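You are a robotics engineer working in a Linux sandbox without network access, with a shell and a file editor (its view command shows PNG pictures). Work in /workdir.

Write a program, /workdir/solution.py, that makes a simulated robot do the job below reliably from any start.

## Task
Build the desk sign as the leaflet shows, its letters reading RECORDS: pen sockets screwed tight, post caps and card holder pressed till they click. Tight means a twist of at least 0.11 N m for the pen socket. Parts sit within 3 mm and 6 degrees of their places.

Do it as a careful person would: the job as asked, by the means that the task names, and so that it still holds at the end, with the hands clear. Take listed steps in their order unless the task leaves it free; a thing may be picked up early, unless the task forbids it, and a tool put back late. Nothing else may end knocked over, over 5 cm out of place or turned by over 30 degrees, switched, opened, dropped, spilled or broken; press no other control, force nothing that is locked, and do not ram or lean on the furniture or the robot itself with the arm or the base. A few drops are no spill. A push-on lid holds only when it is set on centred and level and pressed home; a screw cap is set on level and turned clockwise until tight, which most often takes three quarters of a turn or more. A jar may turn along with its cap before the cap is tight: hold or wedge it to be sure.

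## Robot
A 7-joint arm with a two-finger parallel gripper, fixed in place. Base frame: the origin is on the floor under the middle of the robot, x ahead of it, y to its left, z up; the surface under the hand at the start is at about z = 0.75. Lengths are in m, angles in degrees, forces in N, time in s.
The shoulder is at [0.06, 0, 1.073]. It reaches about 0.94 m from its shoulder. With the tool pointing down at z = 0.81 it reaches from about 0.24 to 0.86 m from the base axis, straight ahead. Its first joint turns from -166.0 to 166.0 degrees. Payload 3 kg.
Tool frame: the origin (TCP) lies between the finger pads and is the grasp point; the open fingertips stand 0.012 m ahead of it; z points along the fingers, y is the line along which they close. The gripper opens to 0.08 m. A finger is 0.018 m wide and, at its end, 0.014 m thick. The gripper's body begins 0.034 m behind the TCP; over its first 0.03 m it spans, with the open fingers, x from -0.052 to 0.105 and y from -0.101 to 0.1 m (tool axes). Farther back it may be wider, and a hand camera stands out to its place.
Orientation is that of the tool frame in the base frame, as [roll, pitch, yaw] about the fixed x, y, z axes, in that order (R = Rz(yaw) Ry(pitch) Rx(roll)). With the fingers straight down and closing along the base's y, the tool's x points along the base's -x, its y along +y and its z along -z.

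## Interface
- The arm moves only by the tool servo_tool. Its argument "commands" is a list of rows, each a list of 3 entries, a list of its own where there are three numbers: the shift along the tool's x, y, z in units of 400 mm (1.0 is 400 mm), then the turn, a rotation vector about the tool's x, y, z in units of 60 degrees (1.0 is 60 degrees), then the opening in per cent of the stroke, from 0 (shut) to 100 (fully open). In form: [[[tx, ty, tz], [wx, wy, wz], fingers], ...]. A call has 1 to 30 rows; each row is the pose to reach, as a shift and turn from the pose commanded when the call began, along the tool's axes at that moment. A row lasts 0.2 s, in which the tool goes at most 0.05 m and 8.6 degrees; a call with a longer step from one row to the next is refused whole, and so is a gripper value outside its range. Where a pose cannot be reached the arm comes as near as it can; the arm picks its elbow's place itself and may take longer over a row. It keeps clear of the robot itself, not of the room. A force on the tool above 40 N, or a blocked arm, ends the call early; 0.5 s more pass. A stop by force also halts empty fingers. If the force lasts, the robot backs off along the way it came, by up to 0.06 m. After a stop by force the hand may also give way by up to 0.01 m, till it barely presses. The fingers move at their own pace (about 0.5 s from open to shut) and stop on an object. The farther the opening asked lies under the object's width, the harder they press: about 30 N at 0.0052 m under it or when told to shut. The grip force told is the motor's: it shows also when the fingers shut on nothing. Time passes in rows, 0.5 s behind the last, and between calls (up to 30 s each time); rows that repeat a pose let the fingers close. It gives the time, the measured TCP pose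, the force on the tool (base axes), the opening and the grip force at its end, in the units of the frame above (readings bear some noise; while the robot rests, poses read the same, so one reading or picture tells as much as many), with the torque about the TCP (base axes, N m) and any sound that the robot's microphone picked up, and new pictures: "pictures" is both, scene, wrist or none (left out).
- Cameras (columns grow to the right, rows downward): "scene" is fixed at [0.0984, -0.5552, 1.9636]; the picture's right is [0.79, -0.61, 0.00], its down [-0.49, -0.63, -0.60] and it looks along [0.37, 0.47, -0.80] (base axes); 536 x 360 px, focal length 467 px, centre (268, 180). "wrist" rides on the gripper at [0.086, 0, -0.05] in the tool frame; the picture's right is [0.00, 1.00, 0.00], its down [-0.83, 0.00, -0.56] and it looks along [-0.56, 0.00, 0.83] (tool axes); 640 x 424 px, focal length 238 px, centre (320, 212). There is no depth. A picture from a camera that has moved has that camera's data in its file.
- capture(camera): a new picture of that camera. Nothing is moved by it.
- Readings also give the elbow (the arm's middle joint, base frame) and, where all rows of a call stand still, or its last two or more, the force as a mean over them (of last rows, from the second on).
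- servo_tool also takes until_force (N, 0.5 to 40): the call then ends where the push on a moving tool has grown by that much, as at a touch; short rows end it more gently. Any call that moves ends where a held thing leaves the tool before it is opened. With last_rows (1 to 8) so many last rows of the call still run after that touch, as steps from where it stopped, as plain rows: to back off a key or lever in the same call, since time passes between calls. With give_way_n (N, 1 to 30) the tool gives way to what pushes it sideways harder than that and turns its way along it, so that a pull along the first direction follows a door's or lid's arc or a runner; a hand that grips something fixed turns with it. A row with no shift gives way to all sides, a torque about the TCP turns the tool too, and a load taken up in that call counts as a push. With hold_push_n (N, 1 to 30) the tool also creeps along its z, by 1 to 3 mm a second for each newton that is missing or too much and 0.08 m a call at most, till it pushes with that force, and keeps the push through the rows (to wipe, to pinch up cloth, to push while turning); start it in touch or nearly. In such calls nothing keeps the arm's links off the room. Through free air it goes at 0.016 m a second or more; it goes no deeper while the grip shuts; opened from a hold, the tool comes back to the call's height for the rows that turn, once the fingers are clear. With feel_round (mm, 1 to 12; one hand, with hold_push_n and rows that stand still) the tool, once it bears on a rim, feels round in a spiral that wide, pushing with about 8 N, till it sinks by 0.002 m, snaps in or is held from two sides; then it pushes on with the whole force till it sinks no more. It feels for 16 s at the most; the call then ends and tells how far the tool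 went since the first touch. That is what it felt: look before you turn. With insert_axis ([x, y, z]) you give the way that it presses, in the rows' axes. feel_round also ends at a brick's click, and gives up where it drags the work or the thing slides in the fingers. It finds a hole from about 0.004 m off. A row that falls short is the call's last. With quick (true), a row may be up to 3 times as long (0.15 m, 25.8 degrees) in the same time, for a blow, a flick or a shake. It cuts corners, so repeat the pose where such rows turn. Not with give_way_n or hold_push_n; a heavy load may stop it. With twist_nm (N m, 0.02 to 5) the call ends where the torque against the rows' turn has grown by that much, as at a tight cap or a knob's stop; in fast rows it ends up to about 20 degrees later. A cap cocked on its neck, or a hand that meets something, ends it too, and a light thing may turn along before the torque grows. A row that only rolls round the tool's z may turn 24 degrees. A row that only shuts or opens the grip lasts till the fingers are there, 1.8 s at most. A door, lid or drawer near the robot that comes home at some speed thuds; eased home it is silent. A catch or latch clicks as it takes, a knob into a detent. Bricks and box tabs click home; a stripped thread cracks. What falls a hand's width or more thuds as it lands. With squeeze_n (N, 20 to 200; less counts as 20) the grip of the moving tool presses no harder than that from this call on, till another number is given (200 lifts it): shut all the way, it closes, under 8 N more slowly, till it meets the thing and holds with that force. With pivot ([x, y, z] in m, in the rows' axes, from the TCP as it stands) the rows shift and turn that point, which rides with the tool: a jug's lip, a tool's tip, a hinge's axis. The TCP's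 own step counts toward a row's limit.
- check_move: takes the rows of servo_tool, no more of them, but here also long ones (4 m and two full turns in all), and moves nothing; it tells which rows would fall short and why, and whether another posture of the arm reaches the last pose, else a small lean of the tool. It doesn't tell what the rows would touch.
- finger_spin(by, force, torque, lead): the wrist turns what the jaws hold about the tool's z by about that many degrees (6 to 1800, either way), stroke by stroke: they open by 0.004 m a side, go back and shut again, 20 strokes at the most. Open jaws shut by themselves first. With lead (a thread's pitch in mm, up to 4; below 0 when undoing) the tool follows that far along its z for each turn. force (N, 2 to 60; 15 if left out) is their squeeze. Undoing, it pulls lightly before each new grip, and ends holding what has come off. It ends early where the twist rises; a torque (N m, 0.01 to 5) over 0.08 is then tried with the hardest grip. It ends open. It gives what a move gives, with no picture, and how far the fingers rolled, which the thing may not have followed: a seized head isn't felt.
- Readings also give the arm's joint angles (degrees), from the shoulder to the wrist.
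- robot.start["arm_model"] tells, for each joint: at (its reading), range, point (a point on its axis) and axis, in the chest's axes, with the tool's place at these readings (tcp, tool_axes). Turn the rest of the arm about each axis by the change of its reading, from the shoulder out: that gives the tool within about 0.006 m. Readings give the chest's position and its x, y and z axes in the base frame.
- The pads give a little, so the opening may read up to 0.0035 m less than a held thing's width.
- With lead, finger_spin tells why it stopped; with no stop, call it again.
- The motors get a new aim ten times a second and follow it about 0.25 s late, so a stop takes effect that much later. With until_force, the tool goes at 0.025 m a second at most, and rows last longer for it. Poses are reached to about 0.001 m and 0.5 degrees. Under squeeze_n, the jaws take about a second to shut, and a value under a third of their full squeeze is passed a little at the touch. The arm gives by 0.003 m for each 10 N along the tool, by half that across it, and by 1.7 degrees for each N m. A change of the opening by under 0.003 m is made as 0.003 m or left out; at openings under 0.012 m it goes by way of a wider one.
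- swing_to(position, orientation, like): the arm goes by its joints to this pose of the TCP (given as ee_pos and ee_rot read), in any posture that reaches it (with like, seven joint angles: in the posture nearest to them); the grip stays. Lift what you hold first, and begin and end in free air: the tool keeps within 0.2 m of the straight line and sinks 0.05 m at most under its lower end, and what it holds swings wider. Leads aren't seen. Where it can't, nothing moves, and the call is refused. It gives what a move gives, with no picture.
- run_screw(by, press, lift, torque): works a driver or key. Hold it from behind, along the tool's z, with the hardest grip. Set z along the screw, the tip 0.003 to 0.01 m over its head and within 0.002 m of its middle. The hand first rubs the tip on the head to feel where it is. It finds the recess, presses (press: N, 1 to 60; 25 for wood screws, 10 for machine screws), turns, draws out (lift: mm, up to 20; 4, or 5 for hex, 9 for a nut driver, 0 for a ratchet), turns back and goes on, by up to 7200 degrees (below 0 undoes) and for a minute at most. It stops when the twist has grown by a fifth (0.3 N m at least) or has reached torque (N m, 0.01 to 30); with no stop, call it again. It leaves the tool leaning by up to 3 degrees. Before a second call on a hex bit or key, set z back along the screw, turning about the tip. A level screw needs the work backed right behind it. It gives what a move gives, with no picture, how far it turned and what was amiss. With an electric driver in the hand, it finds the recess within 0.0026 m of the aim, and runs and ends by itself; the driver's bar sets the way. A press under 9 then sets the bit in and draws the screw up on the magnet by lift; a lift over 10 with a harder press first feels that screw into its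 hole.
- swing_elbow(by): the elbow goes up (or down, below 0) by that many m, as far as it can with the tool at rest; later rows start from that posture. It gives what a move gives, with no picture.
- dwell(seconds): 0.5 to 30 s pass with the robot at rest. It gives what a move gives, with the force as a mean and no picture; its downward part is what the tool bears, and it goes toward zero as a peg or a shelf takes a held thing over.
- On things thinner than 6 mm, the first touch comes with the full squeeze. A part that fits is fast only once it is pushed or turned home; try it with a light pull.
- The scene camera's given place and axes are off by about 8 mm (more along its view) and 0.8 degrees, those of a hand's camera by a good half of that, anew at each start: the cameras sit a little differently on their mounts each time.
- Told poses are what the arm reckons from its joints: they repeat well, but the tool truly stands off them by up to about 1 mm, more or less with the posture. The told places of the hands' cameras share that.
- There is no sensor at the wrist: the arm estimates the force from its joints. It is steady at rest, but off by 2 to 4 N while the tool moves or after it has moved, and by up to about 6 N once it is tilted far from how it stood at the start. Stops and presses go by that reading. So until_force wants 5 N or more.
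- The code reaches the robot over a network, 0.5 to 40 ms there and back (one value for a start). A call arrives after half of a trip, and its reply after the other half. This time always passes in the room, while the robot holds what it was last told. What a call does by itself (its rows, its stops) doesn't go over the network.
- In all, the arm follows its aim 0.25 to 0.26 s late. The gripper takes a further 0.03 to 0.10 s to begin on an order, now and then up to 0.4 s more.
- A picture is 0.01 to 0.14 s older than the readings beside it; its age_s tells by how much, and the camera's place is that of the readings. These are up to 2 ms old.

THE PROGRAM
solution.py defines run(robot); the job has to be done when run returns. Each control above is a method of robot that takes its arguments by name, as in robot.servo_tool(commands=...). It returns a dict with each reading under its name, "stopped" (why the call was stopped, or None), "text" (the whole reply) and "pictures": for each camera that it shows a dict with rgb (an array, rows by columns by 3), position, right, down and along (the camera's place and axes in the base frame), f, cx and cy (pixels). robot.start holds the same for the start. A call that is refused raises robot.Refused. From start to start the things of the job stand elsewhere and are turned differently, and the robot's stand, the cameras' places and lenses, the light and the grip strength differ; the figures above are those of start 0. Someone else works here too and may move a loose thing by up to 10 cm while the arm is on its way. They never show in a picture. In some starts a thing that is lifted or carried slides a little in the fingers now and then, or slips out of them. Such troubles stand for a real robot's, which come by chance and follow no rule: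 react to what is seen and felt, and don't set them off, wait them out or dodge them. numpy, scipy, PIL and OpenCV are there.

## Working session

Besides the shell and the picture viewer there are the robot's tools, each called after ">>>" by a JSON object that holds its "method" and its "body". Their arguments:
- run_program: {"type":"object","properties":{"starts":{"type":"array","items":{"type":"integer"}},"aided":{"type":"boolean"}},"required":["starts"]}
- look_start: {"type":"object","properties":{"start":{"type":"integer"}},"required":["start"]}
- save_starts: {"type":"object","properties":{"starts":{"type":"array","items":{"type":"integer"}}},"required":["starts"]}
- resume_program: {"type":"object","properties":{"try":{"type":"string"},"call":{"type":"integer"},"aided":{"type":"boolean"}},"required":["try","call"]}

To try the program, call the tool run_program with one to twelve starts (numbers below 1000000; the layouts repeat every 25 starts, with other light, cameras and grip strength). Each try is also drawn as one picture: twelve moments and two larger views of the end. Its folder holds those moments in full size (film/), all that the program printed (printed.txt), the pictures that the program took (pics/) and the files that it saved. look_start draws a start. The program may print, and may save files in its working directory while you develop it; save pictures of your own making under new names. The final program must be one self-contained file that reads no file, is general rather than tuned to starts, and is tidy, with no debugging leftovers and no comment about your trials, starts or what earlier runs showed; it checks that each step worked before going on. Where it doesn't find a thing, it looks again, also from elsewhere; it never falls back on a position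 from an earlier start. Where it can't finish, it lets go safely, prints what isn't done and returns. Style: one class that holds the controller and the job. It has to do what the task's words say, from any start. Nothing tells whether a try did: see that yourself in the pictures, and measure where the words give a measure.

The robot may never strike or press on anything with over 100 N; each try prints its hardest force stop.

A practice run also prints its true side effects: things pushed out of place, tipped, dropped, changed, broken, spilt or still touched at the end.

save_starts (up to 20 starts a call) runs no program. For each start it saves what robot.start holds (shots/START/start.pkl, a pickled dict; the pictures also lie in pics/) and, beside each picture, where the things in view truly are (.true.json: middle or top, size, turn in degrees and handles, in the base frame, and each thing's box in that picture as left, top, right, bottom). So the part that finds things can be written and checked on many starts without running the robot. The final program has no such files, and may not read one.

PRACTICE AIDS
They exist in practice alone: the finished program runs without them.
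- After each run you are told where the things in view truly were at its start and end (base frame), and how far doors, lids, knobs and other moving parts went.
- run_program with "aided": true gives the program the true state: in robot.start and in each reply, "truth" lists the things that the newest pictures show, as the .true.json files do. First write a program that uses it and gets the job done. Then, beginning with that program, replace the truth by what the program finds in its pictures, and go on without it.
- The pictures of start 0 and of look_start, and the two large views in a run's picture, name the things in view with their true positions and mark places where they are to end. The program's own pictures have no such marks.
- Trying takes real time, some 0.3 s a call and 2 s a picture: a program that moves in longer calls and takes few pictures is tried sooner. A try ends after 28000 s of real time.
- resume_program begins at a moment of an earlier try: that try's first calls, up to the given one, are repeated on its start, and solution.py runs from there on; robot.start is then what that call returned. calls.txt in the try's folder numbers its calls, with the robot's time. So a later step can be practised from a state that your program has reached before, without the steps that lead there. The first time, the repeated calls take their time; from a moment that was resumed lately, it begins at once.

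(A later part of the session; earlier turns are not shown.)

>>> {"method": "run_program", "body": {"starts": [125,150,107,108,109,111,113,114,115,116,117,118]}}

```text
start 125: the program ran to its end; ended at 839 s after 320 calls; force stops 0; side effects: none; picture: runs/034_start125/film.png
truly, at the start (base frame, m): sign plinth middle [0.635, 0.06, 0.766], turned -90.0 degrees; letter block middle [0.565, 0.415, 0.78], turned -90.0 degrees; letter block middle [0.786, 0.411, 0.772], turned 80.0 degrees; letter block middle [0.565, 0.295, 0.78], turned -90.0 degrees; letter block middle [0.565, 0.475, 0.78], turned -90.0 degrees; letter block middle [0.63, 0.325, 0.78], turned -90.0 degrees; letter block middle [0.63, 0.445, 0.78], turned -90.0 degrees; letter block middle [0.416, 0.268, 0.772], turned -98.0 degrees; grooved post middle [0.698, 0.48, 0.802], turned -90.0 degrees; grooved post middle [0.698, 0.425, 0.802], turned -90.0 degrees; name plate middle [0.75, 0.385, 0.788], turned -90.0 degrees; red desk pen middle [0.734, -0.363, 0.834], turned -90.0 degrees; blue desk pen middle [0.735, -0.303, 0.834], turned -90.0 degrees; clip pot middle [0.642, -0.209, 0.781], turned -18.0 degrees; card pack middle [0.735, -0.2, 0.794], turned -90.0 degrees; violet inkpot middle [0.604, -0.275, 0.791], turned -15.0 degrees
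truly, at the end (base frame, m): sign plinth middle [0.635, 0.058, 0.766], turned -90.0 degrees; letter block middle [0.565, 0.415, 0.78], turned -90.0 degrees; letter block middle [0.797, 0.408, 0.772], turned 56.0 degrees; letter block middle [0.565, 0.295, 0.78], turned -90.0 degrees; letter block middle [0.565, 0.475, 0.78], turned -90.0 degrees; letter block middle [0.63, 0.325, 0.78], turned -90.0 degrees; letter block middle [0.63, 0.445, 0.78], turned -90.0 degrees; letter block middle [0.416, 0.268, 0.772], turned -98.0 degrees; grooved post middle [0.693, -0.032, 0.802], turned 90.0 degrees; grooved post middle [0.693, 0.149, 0.802], turned -90.0 degrees; name plate middle [0.747, 0.383, 0.766], turned -101.0 degrees; red desk pen middle [0.734, -0.367, 0.834], turned -90.0 degrees; blue desk pen middle [0.734, -0.307, 0.834], turned -90.0 degrees; clip pot middle [0.635, -0.21, 0.781], turned -18.0 degrees; card pack middle [0.729, -0.202, 0.794], turned -90.0 degrees; violet inkpot middle [0.597, -0.275, 0.791], turned -16.0 degrees
there is no room to take the name plate; there is no room to take the name plate; there is no room to take the name plate; there is no room to take the name plate; not done: name plate, post cap, post cap, card holder, inkpot, clip pot, card pack, letter R, ; calls 320 cpu 188

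start 150: the program ran to its end; ended at 1401 s after 702 calls; force stops 0; side effects: none; picture: runs/034_start150/film.png
truly, at the start (base frame, m): sign plinth middle [0.635, 0.06, 0.766], turned -90.0 degrees; letter block middle [0.565, 0.415, 0.78], turned -90.0 degrees; letter block middle [0.786, 0.411, 0.772], turned 80.0 degrees; letter block middle [0.565, 0.295, 0.78], turned -90.0 degrees; letter block middle [0.565, 0.475, 0.78], turned -90.0 degrees; letter block middle [0.63, 0.325, 0.78], turned -90.0 degrees; letter block middle [0.63, 0.445, 0.78], turned -90.0 degrees; letter block middle [0.416, 0.269, 0.772], turned -98.0 degrees; grooved post middle [0.698, 0.48, 0.802], turned -90.0 degrees; grooved post middle [0.698, 0.425, 0.802], turned -90.0 degrees; name plate middle [0.75, 0.385, 0.788], turned -90.0 degrees; red desk pen middle [0.734, -0.363, 0.834], turned -90.0 degrees; blue desk pen middle [0.735, -0.303, 0.834], turned -90.0 degrees; clip pot middle [0.642, -0.209, 0.781], turned -18.0 degrees; card pack middle [0.735, -0.2, 0.794], turned -90.0 degrees; violet inkpot middle [0.604, -0.275, 0.791], turned -15.0 degrees
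truly, at the end (base frame, m): sign plinth middle [0.632, 0.057, 0.766], turned -90.0 degrees; letter block middle [0.572, 0.016, 0.786], turned -90.0 degrees; letter block middle [0.571, 0.137, 0.786], turned -90.0 degrees; letter block middle [0.572, 0.096, 0.786], turned -90.0 degrees; letter block middle [0.572, 0.057, 0.786], turned -89.0 degrees; letter block middle [0.572, 0.176, 0.786], turned -90.0 degrees; letter block middle [0.573, -0.023, 0.786], turned -90.0 degrees; letter block middle [0.573, -0.063, 0.786], turned -90.0 degrees; grooved post middle [0.69, -0.033, 0.802], turned 90.0 degrees; grooved post middle [0.69, 0.147, 0.802], turned -90.0 degrees; name plate middle [0.69, 0.058, 0.804], turned -90.0 degrees; red desk pen middle [0.627, -0.019, 0.854], turned -120.0 degrees; blue desk pen middle [0.626, -0.075, 0.854], turned 75.0 degrees; clip pot middle [0.625, 0.183, 0.783], turned 44.0 degrees; card pack middle [0.626, 0.108, 0.804], turned -89.0 degrees; violet inkpot middle [0.626, 0.037, 0.793], turned -90.0 degrees
the sign is built; calls 702 cpu 89

start 107: the program ran to its end; ended at 1249 s after 657 calls; force stops 0; side effects: none; picture: runs/034_start107/film.png
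truly, at the start (base frame, m): sign plinth middle [0.585, 0.01, 0.766], turned -90.0 degrees; letter block middle [0.515, 0.365, 0.78], turned -90.0 degrees; letter block middle [0.58, 0.335, 0.78], turned -90.0 degrees; letter block middle [0.444, 0.287, 0.772], turned 11.0 degrees; letter block middle [0.515, 0.425, 0.78], turned -90.0 degrees; letter block middle [0.58, 0.275, 0.78], turned -90.0 degrees; letter block middle [0.58, 0.395, 0.78], turned -90.0 degrees; letter block middle [0.515, 0.305, 0.78], turned -90.0 degrees; grooved post middle [0.648, 0.43, 0.802], turned -90.0 degrees; grooved post middle [0.648, 0.375, 0.802], turned -90.0 degrees; name plate middle [0.7, 0.335, 0.788], turned -90.0 degrees; red desk pen middle [0.684, -0.413, 0.834], turned -90.0 degrees; blue desk pen middle [0.685, -0.353, 0.834], turned -90.0 degrees; clip pot middle [0.587, -0.41, 0.781], turned -51.0 degrees; card pack middle [0.685, -0.25, 0.794], turned -90.0 degrees; violet inkpot middle [0.542, -0.314, 0.791], turned 106.0 degrees
truly, at the end (base frame, m): sign plinth middle [0.583, 0.008, 0.766], turned -91.0 degrees; letter block middle [0.524, 0.128, 0.786], turned -91.0 degrees; letter block middle [0.524, 0.089, 0.786], turned -91.0 degrees; letter block middle [0.524, 0.048, 0.786], turned -91.0 degrees; letter block middle [0.524, 0.009, 0.786], turned -90.0 degrees; letter block middle [0.523, -0.031, 0.786], turned -91.0 degrees; letter block middle [0.522, -0.071, 0.786], turned -91.0 degrees; letter block middle [0.522, -0.111, 0.786], turned -91.0 degrees; grooved post middle [0.64, -0.083, 0.802], turned 89.0 degrees; grooved post middle [0.642, 0.097, 0.802], turned -91.0 degrees; name plate middle [0.641, 0.007, 0.804], turned -90.0 degrees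; red desk pen middle [0.578, -0.067, 0.854], turned -1.0 degrees; blue desk pen middle [0.577, -0.121, 0.854], turned 74.0 degrees; clip pot middle [0.579, 0.135, 0.783], turned -67.0 degrees; card pack middle [0.578, 0.06, 0.804], turned 90.0 degrees; violet inkpot middle [0.577, -0.012, 0.793], turned 89.0 degrees
the sign is built; calls 657 cpu 73

start 108: the program ran to its end; ended at 1521 s after 828 calls; force stops 0; side effects: none; picture: runs/034_start108/film.png
truly, at the start (base frame, m): sign plinth middle [0.583, -0.093, 0.766], turned -90.0 degrees; letter block middle [0.515, 0.265, 0.78], turned -90.0 degrees; letter block middle [0.744, 0.172, 0.772], turned 172.0 degrees; letter block middle [0.372, 0.136, 0.772], turned 109.0 degrees; letter block middle [0.515, 0.325, 0.78], turned -90.0 degrees; letter block middle [0.778, 0.261, 0.763], turned 18.0 degrees; letter block middle [0.58, 0.295, 0.78], turned -90.0 degrees; letter block middle [0.515, 0.205, 0.78], turned -90.0 degrees; grooved post middle [0.648, 0.33, 0.802], turned -90.0 degrees; grooved post middle [0.648, 0.275, 0.802], turned -90.0 degrees; name plate middle [0.7, 0.235, 0.788], turned -90.0 degrees; red desk pen middle [0.684, -0.513, 0.834], turned -90.0 degrees; blue desk pen middle [0.685, -0.453, 0.834], turned -90.0 degrees; clip pot middle [0.525, -0.51, 0.781], turned -90.0 degrees; card pack middle [0.685, -0.35, 0.794], turned -90.0 degrees; violet inkpot middle [0.487, -0.288, 0.791], turned 94.0 degrees
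truly, at the end (base frame, m): sign plinth middle [0.582, -0.093, 0.766], turned -90.0 degrees; letter block middle [0.523, 0.027, 0.786], turned -91.0 degrees; letter block middle [0.523, -0.012, 0.786], turned -90.0 degrees; letter block middle [0.522, -0.053, 0.786], turned -90.0 degrees; letter block middle [0.522, -0.093, 0.786], turned -91.0 degrees; letter block middle [0.522, -0.133, 0.786], turned -91.0 degrees; letter block middle [0.522, -0.172, 0.786], turned -91.0 degrees; letter block middle [0.522, -0.213, 0.786], turned -91.0 degrees; grooved post middle [0.641, -0.004, 0.802], turned -90.0 degrees; grooved post middle [0.639, -0.183, 0.802], turned 89.0 degrees; name plate middle [0.64, -0.093, 0.804], turned -90.0 degrees; red desk pen middle [0.575, -0.168, 0.854], turned -122.0 degrees; blue desk pen middle [0.575, -0.222, 0.854], turned 74.0 degrees; clip pot middle [0.577, 0.032, 0.783], turned -61.0 degrees; card pack middle [0.577, -0.041, 0.804], turned -90.0 degrees; violet inkpot middle [0.576, -0.113, 0.793], turned 90.0 degrees
the letter slipped out; the letter slipped out; the letter is not where it was; the letter slipped out; the sign is built; calls 828 cpu 102

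start 109: the program ran to its end; ended at 1519 s after 804 calls; force stops 0; side effects: none; picture: runs/034_start109/film.png
truly, at the start (base frame, m): sign plinth middle [0.585, 0.01, 0.766], turned -90.0 degrees; letter block middle [0.515, 0.365, 0.78], turned -90.0 degrees; letter block middle [0.58, 0.335, 0.78], turned -90.0 degrees; letter block middle [0.515, 0.245, 0.78], turned -90.0 degrees; letter block middle [0.515, 0.425, 0.78], turned -90.0 degrees; letter block middle [0.764, 0.254, 0.758], turned 75.0 degrees; letter block middle [0.58, 0.395, 0.78], turned -90.0 degrees; letter block middle [0.441, 0.307, 0.772], turned 62.0 degrees; grooved post middle [0.648, 0.43, 0.802], turned -90.0 degrees; grooved post middle [0.648, 0.375, 0.802], turned -90.0 degrees; name plate middle [0.7, 0.335, 0.788], turned -90.0 degrees; red desk pen middle [0.684, -0.413, 0.834], turned -90.0 degrees; blue desk pen middle [0.685, -0.353, 0.834], turned -90.0 degrees; clip pot middle [0.544, -0.385, 0.781], turned 47.0 degrees; card pack middle [0.685, -0.25, 0.794], turned -90.0 degrees; violet inkpot middle [0.595, -0.202, 0.791], turned -92.0 degrees
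truly, at the end (base frame, m): sign plinth middle [0.584, 0.009, 0.766], turned -90.0 degrees; letter block middle [0.525, 0.13, 0.786], turned -91.0 degrees; letter block middle [0.524, 0.09, 0.786], turned -90.0 degrees; letter block middle [0.524, 0.05, 0.786], turned -90.0 degrees; letter block middle [0.524, 0.01, 0.786], turned -90.0 degrees; letter block middle [0.523, -0.031, 0.786], turned -90.0 degrees; letter block middle [0.523, -0.071, 0.786], turned -90.0 degrees; letter block middle [0.523, -0.111, 0.786], turned -90.0 degrees; grooved post middle [0.641, -0.081, 0.802], turned 90.0 degrees; grooved post middle [0.642, 0.098, 0.802], turned -91.0 degrees; name plate middle [0.642, 0.009, 0.804], turned -90.0 degrees; red desk pen middle [0.579, -0.069, 0.854], turned 105.0 degrees; blue desk pen middle [0.578, -0.119, 0.854], turned 75.0 degrees; clip pot middle [0.579, 0.135, 0.783], turned -134.0 degrees; card pack middle [0.578, 0.061, 0.804], turned -90.0 degrees; violet inkpot middle [0.578, -0.01, 0.793], turned -90.0 degrees
the pen socket slipped out; no letter reads R; no letter reads R; the letter slipped out; the sign is built; calls 804 cpu 99

start 111: the program ran to its end; ended at 1263 s after 667 calls; force stops 0; side effects: none; picture: runs/034_start111/film.png
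truly, at the start (base frame, m): sign plinth middle [0.585, 0.01, 0.766], turned -90.0 degrees; letter block middle [0.515, 0.365, 0.78], turned -90.0 degrees; letter block middle [0.738, 0.272, 0.772], turned -63.0 degrees; letter block middle [0.395, 0.237, 0.772], turned 99.0 degrees; letter block middle [0.746, 0.372, 0.772], turned -2.0 degrees; letter block middle [0.58, 0.275, 0.78], turned -90.0 degrees; letter block middle [0.58, 0.395, 0.78], turned -90.0 degrees; letter block middle [0.439, 0.298, 0.772], turned -119.0 degrees; grooved post middle [0.648, 0.43, 0.802], turned -90.0 degrees; grooved post middle [0.648, 0.375, 0.802], turned -90.0 degrees; name plate middle [0.7, 0.335, 0.788], turned -90.0 degrees; red desk pen middle [0.684, -0.413, 0.834], turned -90.0 degrees; blue desk pen middle [0.685, -0.353, 0.834], turned -90.0 degrees; clip pot middle [0.484, -0.389, 0.781], turned 61.0 degrees; card pack middle [0.685, -0.25, 0.794], turned -90.0 degrees; violet inkpot middle [0.499, -0.305, 0.791], turned 136.0 degrees
truly, at the end (base frame, m): sign plinth middle [0.582, 0.008, 0.766], turned -91.0 degrees; letter block middle [0.522, -0.031, 0.786], turned -91.0 degrees; letter block middle [0.523, 0.089, 0.786], turned -91.0 degrees; letter block middle [0.523, 0.049, 0.786], turned -91.0 degrees; letter block middle [0.522, 0.009, 0.786], turned -90.0 degrees; letter block middle [0.524, 0.129, 0.786], turned -91.0 degrees; letter block middle [0.521, -0.071, 0.786], turned -91.0 degrees; letter block middle [0.52, -0.111, 0.786], turned -91.0 degrees; grooved post middle [0.639, -0.082, 0.802], turned 89.0 degrees; grooved post middle [0.642, 0.097, 0.802], turned -91.0 degrees; name plate middle [0.64, 0.007, 0.804], turned -91.0 degrees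; red desk pen middle [0.574, -0.066, 0.854], turned -61.0 degrees; blue desk pen middle [0.574, -0.12, 0.854], turned 74.0 degrees; clip pot middle [0.578, 0.135, 0.783], turned -76.0 degrees; card pack middle [0.577, 0.059, 0.804], turned -91.0 degrees; violet inkpot middle [0.576, -0.011, 0.793], turned 89.0 degrees
the sign is built; calls 667 cpu 66

start 113: the program ran to its end; ended at 1393 s after 718 calls; force stops 0; side effects: none; picture: runs/034_start113/film.png
truly, at the start (base frame, m): sign plinth middle [0.635, -0.04, 0.766], turned -90.0 degrees; letter block middle [0.565, 0.315, 0.78], turned -90.0 degrees; letter block middle [0.791, 0.283, 0.772], turned 171.0 degrees; letter block middle [0.446, 0.196, 0.772], turned 68.0 degrees; letter block middle [0.565, 0.375, 0.78], turned -90.0 degrees; letter block middle [0.63, 0.225, 0.78], turned -90.0 degrees; letter block middle [0.63, 0.345, 0.78], turned -90.0 degrees; letter block middle [0.565, 0.255, 0.78], turned -90.0 degrees; grooved post middle [0.698, 0.38, 0.802], turned -90.0 degrees; grooved post middle [0.698, 0.325, 0.802], turned -90.0 degrees; name plate middle [0.75, 0.285, 0.788], turned -90.0 degrees; red desk pen middle [0.734, -0.463, 0.834], turned -90.0 degrees; blue desk pen middle [0.735, -0.403, 0.834], turned -90.0 degrees; clip pot middle [0.553, -0.353, 0.781], turned 170.0 degrees; card pack middle [0.735, -0.3, 0.794], turned -90.0 degrees; violet inkpot middle [0.499, -0.201, 0.762], turned -4.0 degrees
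truly, at the end (base frame, m): sign plinth middle [0.634, -0.042, 0.766], turned -90.0 degrees; letter block middle [0.575, 0.078, 0.786], turned -90.0 degrees; letter block middle [0.575, 0.038, 0.786], turned -90.0 degrees; letter block middle [0.574, -0.001, 0.786], turned -90.0 degrees; letter block middle [0.574, -0.042, 0.786], turned -90.0 degrees; letter block middle [0.574, -0.082, 0.786], turned -91.0 degrees; letter block middle [0.573, -0.121, 0.786], turned -90.0 degrees; letter block middle [0.572, -0.162, 0.786], turned -90.0 degrees; grooved post middle [0.693, 0.047, 0.802], turned -91.0 degrees; grooved post middle [0.691, -0.133, 0.802], turned 89.0 degrees; name plate middle [0.692, -0.043, 0.804], turned -90.0 degrees; red desk pen middle [0.628, -0.117, 0.854], turned -90.0 degrees; blue desk pen middle [0.627, -0.174, 0.854], turned 44.0 degrees; clip pot middle [0.629, 0.084, 0.783], turned -40.0 degrees; card pack middle [0.629, 0.009, 0.804], turned -91.0 degrees; violet inkpot middle [0.627, -0.063, 0.793], turned -90.0 degrees
the letter slipped out; the sign is built; calls 718 cpu 121

start 114: the program ran to its end; ended at 1273 s after 630 calls; force stops 0; side effects: none; picture: runs/034_start114/film.png
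truly, at the start (base frame, m): sign plinth middle [0.635, 0.01, 0.766], turned -90.0 degrees; letter block middle [0.565, 0.365, 0.78], turned -90.0 degrees; letter block middle [0.63, 0.335, 0.78], turned -90.0 degrees; letter block middle [0.466, 0.235, 0.772], turned 102.0 degrees; letter block middle [0.565, 0.425, 0.78], turned -90.0 degrees; letter block middle [0.63, 0.275, 0.78], turned -90.0 degrees; letter block middle [0.565, 0.305, 0.78], turned -90.0 degrees; grooved post middle [0.698, 0.43, 0.802], turned -90.0 degrees; grooved post middle [0.698, 0.375, 0.802], turned -90.0 degrees; name plate middle [0.75, 0.335, 0.788], turned -90.0 degrees; red desk pen middle [0.734, -0.413, 0.834], turned -90.0 degrees; blue desk pen middle [0.735, -0.353, 0.834], turned -90.0 degrees; clip pot middle [0.631, -0.275, 0.781], turned -13.0 degrees; card pack middle [0.735, -0.25, 0.794], turned -90.0 degrees; violet inkpot middle [0.567, -0.273, 0.791], turned 67.0 degrees; post cap middle [0.618, 0.211, 0.771], turned 119.0 degrees
truly, at the end (base frame, m): sign plinth middle [0.632, 0.007, 0.766], turned -90.0 degrees; letter block middle [0.571, 0.127, 0.786], turned -90.0 degrees; letter block middle [0.572, 0.087, 0.786], turned -90.0 degrees; letter block middle [0.571, 0.046, 0.786], turned -90.0 degrees; letter block middle [0.572, 0.007, 0.786], turned -90.0 degrees; letter block middle [0.572, -0.033, 0.786], turned -90.0 degrees; letter block middle [0.572, -0.073, 0.786], turned -90.0 degrees; letter block middle [0.572, -0.114, 0.786], turned -90.0 degrees; grooved post middle [0.69, -0.083, 0.802], turned 90.0 degrees; grooved post middle [0.69, 0.096, 0.802], turned -90.0 degrees; name plate middle [0.689, 0.007, 0.804], turned -90.0 degrees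; red desk pen middle [0.626, -0.068, 0.854], turned -90.0 degrees; blue desk pen middle [0.626, -0.123, 0.854], turned 75.0 degrees; clip pot middle [0.625, 0.133, 0.783], turned 125.0 degrees; card pack middle [0.626, 0.058, 0.804], turned 90.0 degrees; violet inkpot middle [0.626, -0.013, 0.793], turned 90.0 degrees
the sign is built; calls 630 cpu 67

start 115: the program ran to its end; ended at 1321 s after 689 calls; force stops 0; side effects: none; picture: runs/034_start115/film.png
truly, at the start (base frame, m): sign plinth middle [0.641, -0.095, 0.766], turned -90.0 degrees; letter block middle [0.565, 0.265, 0.78], turned -90.0 degrees; letter block middle [0.63, 0.235, 0.78], turned -90.0 degrees; letter block middle [0.565, 0.145, 0.78], turned -90.0 degrees; letter block middle [0.565, 0.325, 0.78], turned -90.0 degrees; letter block middle [0.63, 0.175, 0.78], turned -90.0 degrees; letter block middle [0.791, 0.206, 0.772], turned 146.0 degrees; letter block middle [0.511, 0.191, 0.772], turned 7.0 degrees; grooved post middle [0.698, 0.33, 0.802], turned -90.0 degrees; grooved post middle [0.698, 0.275, 0.802], turned -90.0 degrees; name plate middle [0.75, 0.235, 0.788], turned -90.0 degrees; red desk pen middle [0.726, -0.514, 0.834], turned -88.0 degrees; blue desk pen middle [0.724, -0.454, 0.834], turned -88.0 degrees; clip pot middle [0.556, -0.487, 0.781], turned 87.0 degrees; card pack middle [0.72, -0.351, 0.794], turned -88.0 degrees; violet inkpot middle [0.571, -0.403, 0.791], turned -19.0 degrees
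truly, at the end (base frame, m): sign plinth middle [0.638, -0.097, 0.766], turned -91.0 degrees; letter block middle [0.577, -0.136, 0.786], turned -91.0 degrees; letter block middle [0.579, -0.016, 0.786], turned -91.0 degrees; letter block middle [0.579, -0.056, 0.786], turned -91.0 degrees; letter block middle [0.578, -0.096, 0.786], turned -91.0 degrees; letter block middle [0.58, 0.024, 0.786], turned -91.0 degrees; letter block middle [0.577, -0.176, 0.786], turned -91.0 degrees; letter block middle [0.576, -0.215, 0.786], turned -91.0 degrees; grooved post middle [0.697, -0.008, 0.802], turned -91.0 degrees; grooved post middle [0.694, -0.188, 0.802], turned 89.0 degrees; name plate middle [0.695, -0.098, 0.804], turned -91.0 degrees; red desk pen middle [0.63, -0.172, 0.854], turned -91.0 degrees; blue desk pen middle [0.629, -0.226, 0.854], turned 74.0 degrees; clip pot middle [0.634, 0.03, 0.783], turned 115.0 degrees; card pack middle [0.633, -0.045, 0.804], turned -91.0 degrees; violet inkpot middle [0.632, -0.117, 0.793], turned -91.0 degrees
the pen socket slipped out; the post slipped out; the post cap is not where it was; the sign is built; calls 689 cpu 90

start 116: the program ran to its end; ended at 1492 s after 806 calls; force stops 0; side effects: none; picture: runs/034_start116/film.png
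truly, at the start (base frame, m): sign plinth middle [0.595, -0.042, 0.766], turned -94.0 degrees; letter block middle [0.742, 0.372, 0.772], turned 66.0 degrees; letter block middle [0.58, 0.285, 0.78], turned -90.0 degrees; letter block middle [0.359, 0.188, 0.772], turned 73.0 degrees; letter block middle [0.739, 0.254, 0.772], turned 21.0 degrees; letter block middle [0.58, 0.225, 0.78], turned -90.0 degrees; letter block middle [0.58, 0.345, 0.78], turned -90.0 degrees; letter block middle [0.431, 0.239, 0.772], turned -71.0 degrees; grooved post middle [0.648, 0.38, 0.802], turned -90.0 degrees; grooved post middle [0.648, 0.325, 0.802], turned -90.0 degrees; name plate middle [0.7, 0.285, 0.788], turned -90.0 degrees; red desk pen middle [0.684, -0.463, 0.834], turned -90.0 degrees; blue desk pen middle [0.685, -0.403, 0.834], turned -90.0 degrees; clip pot middle [0.434, -0.46, 0.768], turned -93.0 degrees; card pack middle [0.685, -0.3, 0.794], turned -90.0 degrees; violet inkpot middle [0.486, -0.258, 0.791], turned 66.0 degrees
truly, at the end (base frame, m): sign plinth middle [0.594, -0.044, 0.766], turned -94.0 degrees; letter block middle [0.544, 0.08, 0.786], turned -94.0 degrees; letter block middle [0.541, 0.04, 0.786], turned -94.0 degrees; letter block middle [0.537, 0.001, 0.786], turned -95.0 degrees; letter block middle [0.534, -0.04, 0.786], turned -94.0 degrees; letter block middle [0.532, -0.08, 0.786], turned -95.0 degrees; letter block middle [0.529, -0.119, 0.786], turned -94.0 degrees; letter block middle [0.526, -0.159, 0.786], turned -94.0 degrees; grooved post middle [0.645, -0.138, 0.802], turned 86.0 degrees; grooved post middle [0.659, 0.041, 0.802], turned -94.0 degrees; name plate middle [0.653, -0.049, 0.804], turned -94.0 degrees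; red desk pen middle [0.583, -0.118, 0.854], turned -94.0 degrees; blue desk pen middle [0.579, -0.173, 0.854], turned 13.0 degrees; clip pot middle [0.598, 0.082, 0.783], turned 121.0 degrees; card pack middle [0.593, 0.009, 0.804], turned -94.0 degrees; violet inkpot middle [0.587, -0.063, 0.793], turned 86.0 degrees
the post slipped out; the post is the other way round; the post is the other way round; the sign is built; calls 806 cpu 77

start 117: the program ran to its end; ended at 1410 s after 739 calls; force stops 0; side effects: none; picture: runs/034_start117/film.png
truly, at the start (base frame, m): sign plinth middle [0.635, 0.06, 0.766], turned -90.0 degrees; letter block middle [0.565, 0.415, 0.78], turned -90.0 degrees; letter block middle [0.799, 0.348, 0.772], turned -68.0 degrees; letter block middle [0.441, 0.287, 0.772], turned 156.0 degrees; letter block middle [0.565, 0.475, 0.78], turned -90.0 degrees; letter block middle [0.791, 0.391, 0.772], turned 94.0 degrees; letter block middle [0.63, 0.445, 0.78], turned -90.0 degrees; letter block middle [0.485, 0.306, 0.772], turned 4.0 degrees; grooved post middle [0.698, 0.48, 0.802], turned -90.0 degrees; grooved post middle [0.698, 0.425, 0.802], turned -90.0 degrees; name plate middle [0.75, 0.385, 0.788], turned -90.0 degrees; red desk pen middle [0.734, -0.363, 0.834], turned -90.0 degrees; blue desk pen middle [0.735, -0.303, 0.834], turned -90.0 degrees; clip pot middle [0.575, -0.36, 0.781], turned -90.0 degrees; card pack middle [0.735, -0.2, 0.794], turned -90.0 degrees; violet inkpot middle [0.623, -0.304, 0.791], turned 177.0 degrees
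truly, at the end (base frame, m): sign plinth middle [0.634, 0.059, 0.766], turned -90.0 degrees; letter block middle [0.574, 0.02, 0.786], turned -91.0 degrees; letter block middle [0.574, 0.14, 0.786], turned -90.0 degrees; letter block middle [0.575, 0.1, 0.786], turned -91.0 degrees; letter block middle [0.574, 0.06, 0.786], turned -90.0 degrees; letter block middle [0.575, 0.18, 0.786], turned -90.0 degrees; letter block middle [0.574, -0.02, 0.786], turned -90.0 degrees; letter block middle [0.573, -0.061, 0.786], turned -91.0 degrees; grooved post middle [0.691, -0.031, 0.802], turned 90.0 degrees; grooved post middle [0.693, 0.149, 0.802], turned -90.0 degrees; name plate middle [0.691, 0.059, 0.804], turned -90.0 degrees; red desk pen middle [0.627, -0.016, 0.854], turned 15.0 degrees; blue desk pen middle [0.628, -0.072, 0.854], turned -15.0 degrees; clip pot middle [0.629, 0.185, 0.783], turned 45.0 degrees; card pack middle [0.629, 0.111, 0.804], turned -90.0 degrees; violet inkpot middle [0.628, 0.04, 0.793], turned 90.0 degrees
there is no room to take the letter; the sign is built; calls 739 cpu 92

start 118: the program ran to its end; ended at 1364 s after 692 calls; force stops 0; side effects: none; picture: runs/034_start118/film.png
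truly, at the start (base frame, m): sign plinth middle [0.635, -0.04, 0.766], turned -90.0 degrees; letter block middle [0.565, 0.315, 0.78], turned -90.0 degrees; letter block middle [0.63, 0.285, 0.78], turned -90.0 degrees; letter block middle [0.565, 0.195, 0.78], turned -90.0 degrees; letter block middle [0.565, 0.375, 0.78], turned -90.0 degrees; letter block middle [0.812, 0.387, 0.758], turned -66.0 degrees; letter block middle [0.63, 0.345, 0.78], turned -90.0 degrees; letter block middle [0.365, 0.191, 0.772], turned 116.0 degrees; grooved post middle [0.698, 0.38, 0.802], turned -90.0 degrees; grooved post middle [0.698, 0.325, 0.802], turned -90.0 degrees; name plate middle [0.75, 0.285, 0.788], turned -90.0 degrees; red desk pen middle [0.734, -0.463, 0.834], turned -90.0 degrees; blue desk pen middle [0.735, -0.403, 0.834], turned -90.0 degrees; clip pot middle [0.535, -0.451, 0.781], turned 78.0 degrees; card pack middle [0.735, -0.3, 0.794], turned -90.0 degrees; violet inkpot middle [0.611, -0.373, 0.791], turned 175.0 degrees
truly, at the end (base frame, m): sign plinth middle [0.633, -0.042, 0.766], turned -90.0 degrees; letter block middle [0.575, 0.079, 0.786], turned -90.0 degrees; letter block middle [0.574, 0.039, 0.786], turned -90.0 degrees; letter block middle [0.573, -0.001, 0.786], turned -89.0 degrees; letter block middle [0.573, -0.041, 0.786], turned -90.0 degrees; letter block middle [0.573, -0.081, 0.786], turned -91.0 degrees; letter block middle [0.572, -0.121, 0.786], turned -91.0 degrees; letter block middle [0.572, -0.161, 0.786], turned -91.0 degrees; grooved post middle [0.692, 0.048, 0.802], turned -91.0 degrees; grooved post middle [0.691, -0.132, 0.802], turned 90.0 degrees; name plate middle [0.691, -0.042, 0.804], turned -90.0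 degrees; red desk pen middle [0.626, -0.117, 0.854], turned -91.0 degrees; blue desk pen middle [0.627, -0.173, 0.854], turned 89.0 degrees; clip pot middle [0.629, 0.085, 0.783], turned -75.0 degrees; card pack middle [0.628, 0.009, 0.804], turned -91.0 degrees; violet inkpot middle [0.627, -0.061, 0.793], turned 88.0 degrees
the post cap slipped out; the letter slipped out; the sign is built; calls 692 cpu 115
```

```bash
cd /workdir; awk '/^STEP/{p=($3==4)} p' runs/034_start125/log.txt | grep -v "seat \[\|follow" | cut -c1-170 | head -30; echo; n=0; for f in runs/02[5-8]*/log.txt runs/03[1-4]*/log.txt; do grep -q "TAKE.*name plate" $f && n=$((n+1)); done; echo "runs that took the plate: $n"; grep -l "name plate slipped" runs/0[23]*/log.txt | while read f; do echo $f $(grep -c "name plate slipped" $f) $(grep -c "sign is built" $f); done; cat runs/02[5-8]*/log.txt runs/03[1-4]*/log.txt | grep "slipped out" | sort | uniq -c | sort -rn; grep -n "PLATE\|_TRAY\b" src/c_parts.py | cut -c1-220
```

```text
STEP #254 4 name plate  
  TAKE #254 name plate None (-325.5 114.1 8.0 | 0.0 0.0 0.0) tool (-304.5 114.1 42.0 | -180.0 0.0 0.0) open 11 cost 0.3 home cpu 50
   refit #258 name plate 0.83 (-325.2 113.6 8.0 | 0.0 0.0 -0.0) [0.3 -0.5 0.0 | 0.0 -0.0 -0.1] [0. 0.]
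     #260 servo_ until_for=9 z 41.2 F [0.3, 1.5, 1.9] gap 19.1  
   refit #261 name plate 0.66 (-324.9 113.9 8.0 | 0.0 0.0 0.1) [0.3 0.3 0.0 | 0.0 0.0 0.1] [0. 0.]
  OVER #263
     #264 servo_  z 168.7 F [2.5, 1.3, 0.9] gap 0.0 row 5: the held thing left the tool 
  FORGET #264 name plate (-305.3 109.1 134.8 | -0.1 -0.1 0.1)
PRINT the name plate slipped out
STEP #266 4 name plate  
  FORGET #275 letter (-351.4 150.1 -0.0 | -0.0 0.0 169.8)
  FOUND #275 letter 0.85 (-347.9 160.6 -0.0 | -0.0 0.0 146.4)
  FOUND #275 name plate 0.58 (-311.3 77.9 16.5 | 90.0 0.0 169.0)
  SEEK #275 name plate 1 -> 0
  FORGET #275 name plate (-311.3 77.9 16.5 | 90.0 0.0 169.0)
PRINT there is no room to take the name plate
STEP #277 4 name plate  
  FOUND #285 name plate 0.85 (-328.9 81.6 16.5 | 90.0 0.0 169.1)
  SEEK #285 name plate 1 -> 0
  FORGET #285 name plate (-328.9 81.6 16.5 | 90.0 0.0 169.1)
PRINT there is no room to take the name plate
STEP #287 4 name plate  
  FOUND #294 name plate 0.84 (-329.1 81.8 16.5 | 90.0 0.0 169.1)
  SEEK #294 name plate 1 -> 0
  FORGET #294 name plate (-329.1 81.8 16.5 | 90.0 0.0 169.1)
PRINT there is no room to take the name plate
STEP #296 4 name plate  
  FOUND #305 name plate 0.84 (-329.1 81.8 16.5 | 90.0 0.0 169.1)
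  SEEK #305 name plate 1 -> 0
  FORGET #305 name plate (-329.1 81.8 16.5 | 90.0 0.0 169.1)

runs that took the plate: 79
runs/032_start78/log.txt 1 1
runs/034_start125/log.txt 1 0
     15 PRINT the letter slipped out
     11 PRINT the pen socket slipped out
      8 PRINT the post cap slipped out
      7 PRINT the post slipped out
      4 PRINT the card holder slipped out
      2 PRINT the name plate slipped out
      2 PRINT the inkpot slipped out
      1 PRINT the red pen slipped out
      1 PRINT the clip pot slipped out
32:LETTER_TRAY = make_shape([prism(rectangle(260, 240), 0, TRAY_TOP, 4)], [block(260, 240, 0, TRAY_TOP)])
33:FITTINGS_TRAY = make_shape(
34:    [LETTER_TRAY.edges, prism(rectangle(109, 29, -65, 85), TRAY_TOP, 32, 4),
36:    [LETTER_TRAY.boxes, block(110, 30, 0, 32, at(-65, 85)), block(110, 30, 0, 50, at(70, 85))], True)
83:PLATE = make_part(
118:PARTS = [PLATE, PACK, RED_PEN, BLUE_PEN, POST, INKPOT, POT, SOCKET, CAP, HOLDER, LETTER]
123:          + [(0, PLATE, at(0, 100, 8)), (1, PACK, at(-65, 85, 18))]
```

```bash
cd /workdir; OMP_NUM_THREADS=1 python dev/fin.py $(ls runs | grep ^034) 2>&1 | tail; cp v/a.png v/fin34.png; cat src/c_parts.py
```

```text
# ---------------------------------------------------------------- the things
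# Sizes are in mm. A thing's frame has its origin under its middle, z up and y to its back.

DESK = 0.75
NO_BOXES = np.zeros((0, 4, 4))
SAME = np.eye(4)[None]


def make_shape(edges, boxes, hides_itself=False, round=False, pivot=None, **more):
    boxes = np.vstack(boxes)
    ends = corners(boxes)
    centre = (ends.min(0) + ends.max(0)) / 2
    return Record(edges=np.vstack(edges), boxes=boxes, hides_itself=hides_itself, round=round, centre=centre,
                  pivot=centre if pivot is None else pivot, size=np.ptp(ends, axis=0), **more)


PLINTH_TOP, TRAY_TOP = 24, 14
SLOTS = [(40 * k, -60) for k in range(-3, 4)]
STUDS = [(76, -6), (130, -6)]
POST_HOLES = [(-89.5, 58), (89.5, 58)]
POT_SEAT, HOLDER_SEAT, INKPOT_SEAT = (-126, -6), (-51, -6), (20, -6)

PLINTH = make_shape(
    [recess(rectangle(27, 17, *slot), 14, 22) for slot in SLOTS]
    + [recess(rectangle(19.4, 19.4, *hole), 8, 22) for hole in POST_HOLES]
    + [recess(outline, 16, 22) for outline in (
        circle(37, *POT_SEAT), rectangle(51, 31.2, *HOLDER_SEAT), rectangle(32, 25.1, *INKPOT_SEAT))]
    + [moved_edges(at(*stud), prism(circle(6.2), PLINTH_TOP, 32.3)[::2]) for stud in STUDS],
    [block(320, 160, 0, PLINTH_TOP)] + [block(6, 6, 0, 33, at(*stud)) for stud in STUDS])

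LETTER_TRAY = make_shape([prism(rectangle(260, 240), 0, TRAY_TOP, 4)], [block(260, 240, 0, TRAY_TOP)])
FITTINGS_TRAY = make_shape(
    [LETTER_TRAY.edges, prism(rectangle(109, 29, -65, 85), TRAY_TOP, 32, 4),
     prism(rectangle(109, 29, 70, 85), TRAY_TOP, 50, 4)],
    [LETTER_TRAY.boxes, block(110, 30, 0, 32, at(-65, 85)), block(110, 30, 0, 50, at(70, 85))], True)

SLOPE = turn('x', 52.5)
LEAFLET = make_shape(
    [moved_edges(SLOPE, edge_rows([*a, 4], [*b, 4], UP, UP, HOLLOW, -out, 4))
     for a, b, out, _ in sides(rectangle(425, 320, 0, 162))],
    [box((-214, 214), (0, 335), (-200, 5), SLOPE)], core=box((-170, 170), (0, 335), (-200, 5), SLOPE))

# Seen from the plinth: the desk, and the room that the hand leaves to what else stands on it.
SURROUNDINGS = np.vstack([
    box((-1500, 1500), (-500, 900), (-100, 0)), box((0, 400), (0, 470), (0, 100), at(494, -55, 0, -5)),
    box((-900, -520), (150, 420), (0, 90)), box((-900, 900), (360, 900), (0, 330))])


def spins(step):
    return np.array([turn('z', angle) for angle in range(0, 360, step)])


def with_flip(poses, height):
    """The poses, and the same with the part end over end."""
    return np.vstack([poses, poses @ at(z=height) @ turn('x', 180)])


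def jaw_faces(width, breadth, low, high, heights, frame=np.eye(4), cost=0.0):
    """Two faces to grip, width apart along the frame's y; the heights are where on them."""
    return Record(width=width * MM, breadth=breadth, low=low, high=high, heights=heights, frame=frame, cost=cost)


def make_part(name, count, colour, edges, boxes, twins, faces, ways=SAME, hides_itself=False, **more):
    """Twins are the turns that leave a part the same; ways are those that only keep its outline."""
    more = {'fill': 0.75, 'probes': (7,), 'squeeze': 200, 'bother': 6, 'wobble': 0.01, 'labels': ' ',
            'prints': [], 'tells': [], **more}
    return make_shape(edges, boxes, hides_itself, len(twins) > 4, name=name, count=count, colour=colour,
                      twins=twins, ways=ways, faces=faces, cache={}, **more)


ACROSS = turn('z', 90)
HOLDER_SECTION = [(-15, 0), (15, 0), (15, 34), (7, 34), (7, 12), (-7, 12), (-7, 34), (-15, 34)]

SOCKET = make_part(
    'pen socket', 2, 'brass', [prism(circle(22), 0, 48)], [drum(22, 0, 48)], spins(15),
    [jaw_faces(22, 8, 0, 48, (8, 16, 24, 32, 40)),
     jaw_faces(48, 16, -8, 8, (0,), at(z=24) @ turn('x', 90), 1.5)], with_flip(SAME, 48))
POST = make_part(
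    'post', 2, 'steel', [prism(rectangle(18, 18), 0, 88, 3)], [block(18, 18, 0, 88)], SAME,
    [jaw_faces(18, 18, 0, 88, (10, 27, 44, 61, 78), frame, cost) for frame, cost in ((np.eye(4), 0), (ACROSS, 0.3))],
    with_flip(spins(90), 88), fill=0.2, probes=(10, 84))
PLATE = make_part(
    'name plate', 1, 'teal', [prism(rectangle(172, 5), 0, 60, 4)], [block(172, 5, 0, 60)], spins(180),
    [jaw_faces(5, 130, 0, 60, (10, 30, 48), at(-21))], with_flip(SAME, 60), fill=0.4, bother=np.inf)
CAP = make_part(
    'post cap', 2, 'brass', [prism(rectangle(25, 25), 0, 14)], [block(25, 25, 0, 14)], spins(90),
    [jaw_faces(25, 25, 0, 14, (7,))], with_flip(SAME, 14))
HOLDER = make_part(
    'card holder', 1, 'grey',
    [moved_edges(ACROSS @ turn('x', 90), prism(HOLDER_SECTION, -25, 25)),
     *(edge_rows([*a, 12], [*b, 12], out, out, HOLLOW) for a, b, out, _ in sides(rectangle(50, 30)))],
    [block(50, 30, 0, 12), box((-25, 25), (-15, -7), (0, 34)), box((-25, 25), (7, 15), (0, 34))], spins(180),
    [jaw_faces(30, 50, 0, 34, (10, 17, 24)), jaw_faces(50, 8, 0, 34, (10, 17, 24), ACROSS @ at(11), 0.5)],
    hides_itself=True)
INKPOT = make_part(
    'inkpot', 1, 'violet', [prism(rectangle(29, 22.3), 0, 37), prism(circle(21), 37, 53.5)],
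    [block(30, 23, 0, 38), drum(21, 38, 54)], spins(180),
    [jaw_faces(23, 28, 0, 37, (12, 20, 28)), jaw_faces(30, 21, 0, 37, (12, 20, 28), ACROSS, 0.3)],
    hides_itself=True, fill=0.3)
POT = make_part(
    'clip pot', 1, 'orange', [prism(circle(35.7), 0, 34)], [drum(36, 0, 34)], spins(15),
    [jaw_faces(36, 8, 0, 34, (10, 17, 24))], with_flip(SAME, 34))
PACK = make_part(
    'card pack', 1, 'mint', [prism(rectangle(88, 12), 0, 52, 3)], [block(88, 12, 0, 52)], spins(180),
    [jaw_faces(12, 88, 0, 52, (10, 26, 42)), jaw_faces(52, 12, -44, 44, (-32, 0, 32), at(z=26) @ turn('y', 90) @ ACROSS, 3.0)],
    with_flip(SAME, 52), squeeze=20, bother=20)
LETTER = make_part(
    'letter', 7, 'ivory', [prism(rectangle(25.8, 15.8), 0, 44)], [block(26, 16, 0, 44)], SAME,
    [jaw_faces(16, 26, 0, 44, (7, 14, 22, 30, 37)), jaw_faces(26, 16, 0, 44, (7, 14, 22, 30, 37), ACROSS, 0.3)],
    with_flip(spins(180), 44), probes=(7, 40))
PEN_EDGES = [barrel(2.5, 7.9, 1, 7.5, 0.25), barrel(10.8, 10.35, 14, 92), barrel(10.35, 7.9, 94, 131), mouth(circle(7.4), 131.5),
             *(edge_rows([*a, z], [*b, z], out, out, HOLLOW) for a, b, out, _ in list(sides(circle(11)))[::2] for z in (60, 64.3))]
RED_PEN, BLUE_PEN = (make_part(
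    f'{colour} pen', 1, colour, PEN_EDGES, [drum(10, 0, 132)], spins(15), [jaw_faces(10, 8, 0, 132, (66, 92, 112))],
    with_flip(SAME, 132), bother=np.inf, wobble=3, pivot=33 * MM * UP)
    for colour in ('red', 'blue'))
PARTS = [PLATE, PACK, RED_PEN, BLUE_PEN, POST, INKPOT, POT, SOCKET, CAP, HOLDER, LETTER]

# Where the trays have seats for parts: the tray, the part and its pose in the tray.
BERTHS = ([(0, LETTER, at(x, -85, 8)) for x in (-90, -30, 30, 90)] + [(0, LETTER, at(x, -20, 8)) for x in (-60, 0, 60)]
          + [(0, POST, at(x, 48, 8)) for x in (-95, -40)]
          + [(0, PLATE, at(0, 100, 8)), (1, PACK, at(-65, 85, 18))]
          + [(1, pen, at(x, 85, 18)) for x in (39, 99) for pen in (RED_PEN, BLUE_PEN)])
```

```bash
cd /workdir; cat src/g_read.py; OMP_NUM_THREADS=1 python dev/rv.py 034_start125 full=1 dots=0 258 261 281 285 2>&1 | tail -3; sed -n 255,290p runs/034_start125/calls.txt | cut -c1-60 | tr '\n' ';'
```

```text
# ---------------------------------------------------------------- reading the parts
# A part's outline leaves open which way round it is. Its print and its holes tell that.

WORD = 'RECORDS'
DOT = 0.5       # mm between the points at which a printed face is looked up


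def inks(drawing, cell):
    """The patches of ink that a drawing shows side by side, its cells so many mm wide."""
    patches = zip(*(line.split() for line in drawing.strip().splitlines()))
    patches = [np.float32([['.:+#'.index(c) for c in row] for row in patch]) for patch in patches]
    return [cv2.resize(patch, None, fx=cell / DOT, fy=cell / DOT) for patch in patches]


LETTER.labels = 'RECODS'
LETTER.prints = [(at(0, -7.9, 26) @ turn('x', 90), inks("""
    .#####+:...... ..:++++++#+... ......:+++:... .....:++:..... .++++++::..... .....::+:.....
    .#######+..... ..:########... ....:#######:. ...:######:... :########+.... ....+#####:...
    .###::###:.... ..:##++++++... ...+####+###+. ..+###++###:.. :###++#####... ...+######+...
    .##+...##+.... ..:##:........ ..+##+....:++. ..##+....##+.. :##.....+##+.. ...##+..:++...
    .##+...##+.... ..+##......... .:##+......... .+#+......##:. :##......+##.. ...##:........
    .##+..:##+.... ..+##:........ .+#+.......... .##:......+#+. :##.......##:. ...###:.......
    .###+####..... ..+###++++:... .##+.......... .##.......:#+. :##.......+#+. ...:###+......
    .#######:..... ..:#######+... .##:.......... :##.......:#+. :##.......+#+. ....+####:....
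    .###+###+..... ..+###++++:... .##:.......... .##.......:#+. :##.......+#+. .....:####....
    .##+..###:.... ..+##:........ .##+.......... .##:......+#+. :##.......##:. .......+##+...
    .##+..:###.... ..:##......... .+##.......... .+#+......##:. :##......:##.. ........+##...
    .##+...:##+... ..:##:........ ..###......:+. .:##:....+##.. :##.....:##+.. ..:#....+##...
    .##+....+##:.. ..+##+::::+... ..:###+:::+##. ..+###++###:.. :##+:++####... ..:##:::##+...
    .##+.....###.. ..+########:.. ...:########+. ...+######:... :########+.... ..:#######:...
    .++:.....:++:. ..:########... ....:++###+:.. ....:+#++:.... :######+:..... ...:+####:....
    .............. .............. .............. .............. .............. ..............
    """, 1.6)), (at(0, 0, 44), inks("""
    ..:::+:... ...:::::.. ....:::... ...:++:... ..:::::... ...::::...
    .:######:. ..+#####:. ..:####+.. ..+####+.. .+#####+.. ..+####+..
    .:######+. ..+#####:. ..######+. .:######:. .+######:. .:######:.
    .:##:.+##. ..+##+::.. .:##+:###. .+##.:##+. .+##..##+. .:##::##+.
    .:##..:##. ..+##..... .:##..+##. .+#+..+#+. .+#+..##+. .+##..:+:.
    .:##..+##. ..+##..... .:##..+##. .+#+..+#+. .+#+..+#+. .:##:.....
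    .:##+:##+. ..+##:.... .:##..:+:. .+#+..+#+. .+#+..+#+. ..###:....
    .:######:. ..+####+.. .:##...... .+#+..+#+. .+#+..+#+. ..:###:...
    .:######.. ..+#####.. .:##...... .+#+..+#+. .+#+..+#+. ...:###:..
    .:##+:##+. ..+##++:.. .:##...... .+#+..+#+. .+#+..+#+. ....:###..
    .:##..+#+. ..+##..... .:##..:#+. .+#+..+#+. .+#+..+#+. .....:##+.
    .:##..+#+. ..+#+..... .:##..+##. .+#+..+#+. .+#+..+#+. .:#+..##+.
    .:##..+#+. ..+#+..... .:##..+##. .+##..##+. .+#+..+#+. .+##..+#+.
    .:##..+#+. ..+##:.... .:##+:###. .+##::##+. .+##..##+. .:##::##+.
    .:##:.+##. ..+#####:. ..######+. .:######:. .+######:. .:######:.
    .:##:.+##. ..+#####:. ..:#####.. ..:####:.. .+#####+.. ..+####+..
    ..++..:+:. ...++++:.. ....:+:... ....::.... .:++++:... ....:::...
    """, 0.75))]
PACK.prints = [(side @ at(0, -6, 40) @ turn('x', 90), inks("""
    ....................................
    .+#++:#.#...+#++:...++++.+:.:#:+#++.
    .+:..:#.#...++.....++..+:+:.:#..#...
    .+#++:#.#...+###:..++..+++:.:#..#...
    .#+:::#.#...++.....++..#:++.:+..#...
    .#:..:#.###++##++...+##+.:#+#:..#...
    ..........:...::.....:.....:........
    """, 2.0)) for side in spins(180)]

GROOVED = np.array([1.0, 0.0, 0.0])
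for kind, marks in (
        (SOCKET, [mouth(circle(17), 48), mouth(circle(5), 0, -UP)]),
        (CAP, [mouth(rectangle(19, 19), 0, -UP)]), (POT, [mouth(circle(30.2), 34)]),
        (POST, [mouth(rectangle(6, 6, 6), 88), edge_rows([9, -9, 16], [9, 9, 16], GROOVED, GROOVED, HOLLOW),
                np.vstack([edge_rows([9, y, 16], [9, y, 88], GROOVED, GROOVED, HOLLOW) for y in (-3, 3)])])):
    kind.tells = [make_shape([rows], [kind.boxes]) for rows in marks]


def sharpened(image, blur):
    return cv2.GaussianBlur(image, (0, 0), blur) - cv2.GaussianBlur(image, (0, 0), 2.0 / DOT)


def print_evidence(view, frame, patches, blockers):
    """For each patch of ink, how much a face in the picture speaks for it or against it."""
    sight = view.T[:3, 3] - frame[:3, 3]
    pixel, facing = norm(sight) / view.f / MM, unit(sight) @ frame[:3, 2]
    rows, columns = np.array(patches[0].shape) + 4
    x, y = np.meshgrid(np.arange(columns) - columns / 2 + 0.5, rows / 2 - 0.5 - np.arange(rows))
    X = place(frame, np.dstack([x, y, 0 * x]) * DOT * MM)
    if facing < 0.2 or in_sight(view, X[2::5, 2::5].reshape(-1, 3), blockers).mean() < 0.9:
        return np.zeros(len(patches))
    seen = sample(view.rgb, project(view, X)).mean(2).astype(np.float32)
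    seen = sharpened(-seen / (np.percentile(seen, 80) + 1), 0.5)
    blur = min(0.5 * pixel / np.sqrt(facing), 1.5) / DOT
    agreed = [cv2.matchTemplate(seen, sharpened(np.pad(patch, 2), blur)[2:-2, 2:-2], cv2.TM_CCOEFF_NORMED).max()
              for patch in patches]
    agreed = np.maximum(agreed, 0) ** 2 * seen.var() / (seen.var() + 0.015 ** 2)
    return min(facing / pixel ** 2, 1) * (-np.log(1.02 - agreed) - 0.4)


def hole_evidence(view, tells, T, blockers):
    """How much the picture speaks for the rims of a part's holes, or against them."""
    edges = edges_in_view(tells, T, view, blockers)
    if len(edges.X) < 8:
        return 0.0
    sight = view.T[:3, 3] - edges.X.mean(0)
    pixel, facing = norm(sight) / view.f / MM, unit(sight) @ T[:3, :3] @ tells.edges[0, 6:9]
    offset, clear = seek_edges(view, edges, 2)
    return 2 * edges.share * min(facing / pixel, 1) ** 2 * (np.mean(clear / (1 + (offset / 1.5) ** 2)) - 0.4)


def read(thing, view, blockers):
    """Adds what a picture says for each way round that a thing may be, and for each of its labels."""
    kind, more = thing.kind, np.zeros((len(thing.kind.ways), len(thing.kind.labels)))
    for row, T in zip(more, thing.T @ kind.ways):
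        for frame, patches in kind.prints:
            row += print_evidence(view, T @ frame, patches, blockers)
        for tells in kind.tells:
            row += hole_evidence(view, tells, T, blockers)
    thing.evidence = thing.evidence + more


def turn_right_way(thing, label=' '):
    """Gives a thing the pose that its evidence favours; tells how sure that is and whether it changed."""
    ways, column = thing.kind.ways, thing.evidence[:, thing.kind.labels.index(label)]
    best, lead = column.argmax(), np.diff(np.sort(np.r_[-9, column]))[-1]
    alike = np.einsum('aij,btij->abt', (ways[best] @ ways)[:, :3, :3], (ways[:, None] @ thing.kind.twins)[..., :3, :3])
    thing.T, thing.evidence = thing.T @ ways[best], thing.evidence[alike.max(2).argmax(1)]
    return lead, best != 0
255 629.1 s servo_tool;256 630.6 s servo_tool;257 631.5 s servo_tool;258 631.6 s capture;259 632.5 s servo_tool;260 635.5 s servo_tool;261 635.5 s capture;262 636.7 s servo_tool;263 638.0 s servo_tool;264 639.7 s servo_tool;265 640.8 s servo_tool;266 641.8 s servo_tool;267 644.6 s servo_tool;268 645.9 s servo_tool;269 646.0 s capture;270 648.5 s servo_tool;271 649.4 s servo_tool;272 649.5 s capture;273 652.3 s servo_tool;274 653.6 s servo_tool;275 653.6 s capture;276 682.9 s servo_tool;277 683.9 s servo_tool;278 685.4 s servo_tool;279 686.4 s servo_tool;280 686.4 s capture;281 688.2 s servo_tool;282 688.2 s capture;283 690.2 s servo_tool;284 691.2 s servo_tool;285 691.2 s capture;286 722.1 s servo_tool;287 723.1 s servo_tool;288 724.9 s servo_tool;289 725.8 s servo_tool;290 725.9 s capture;
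```

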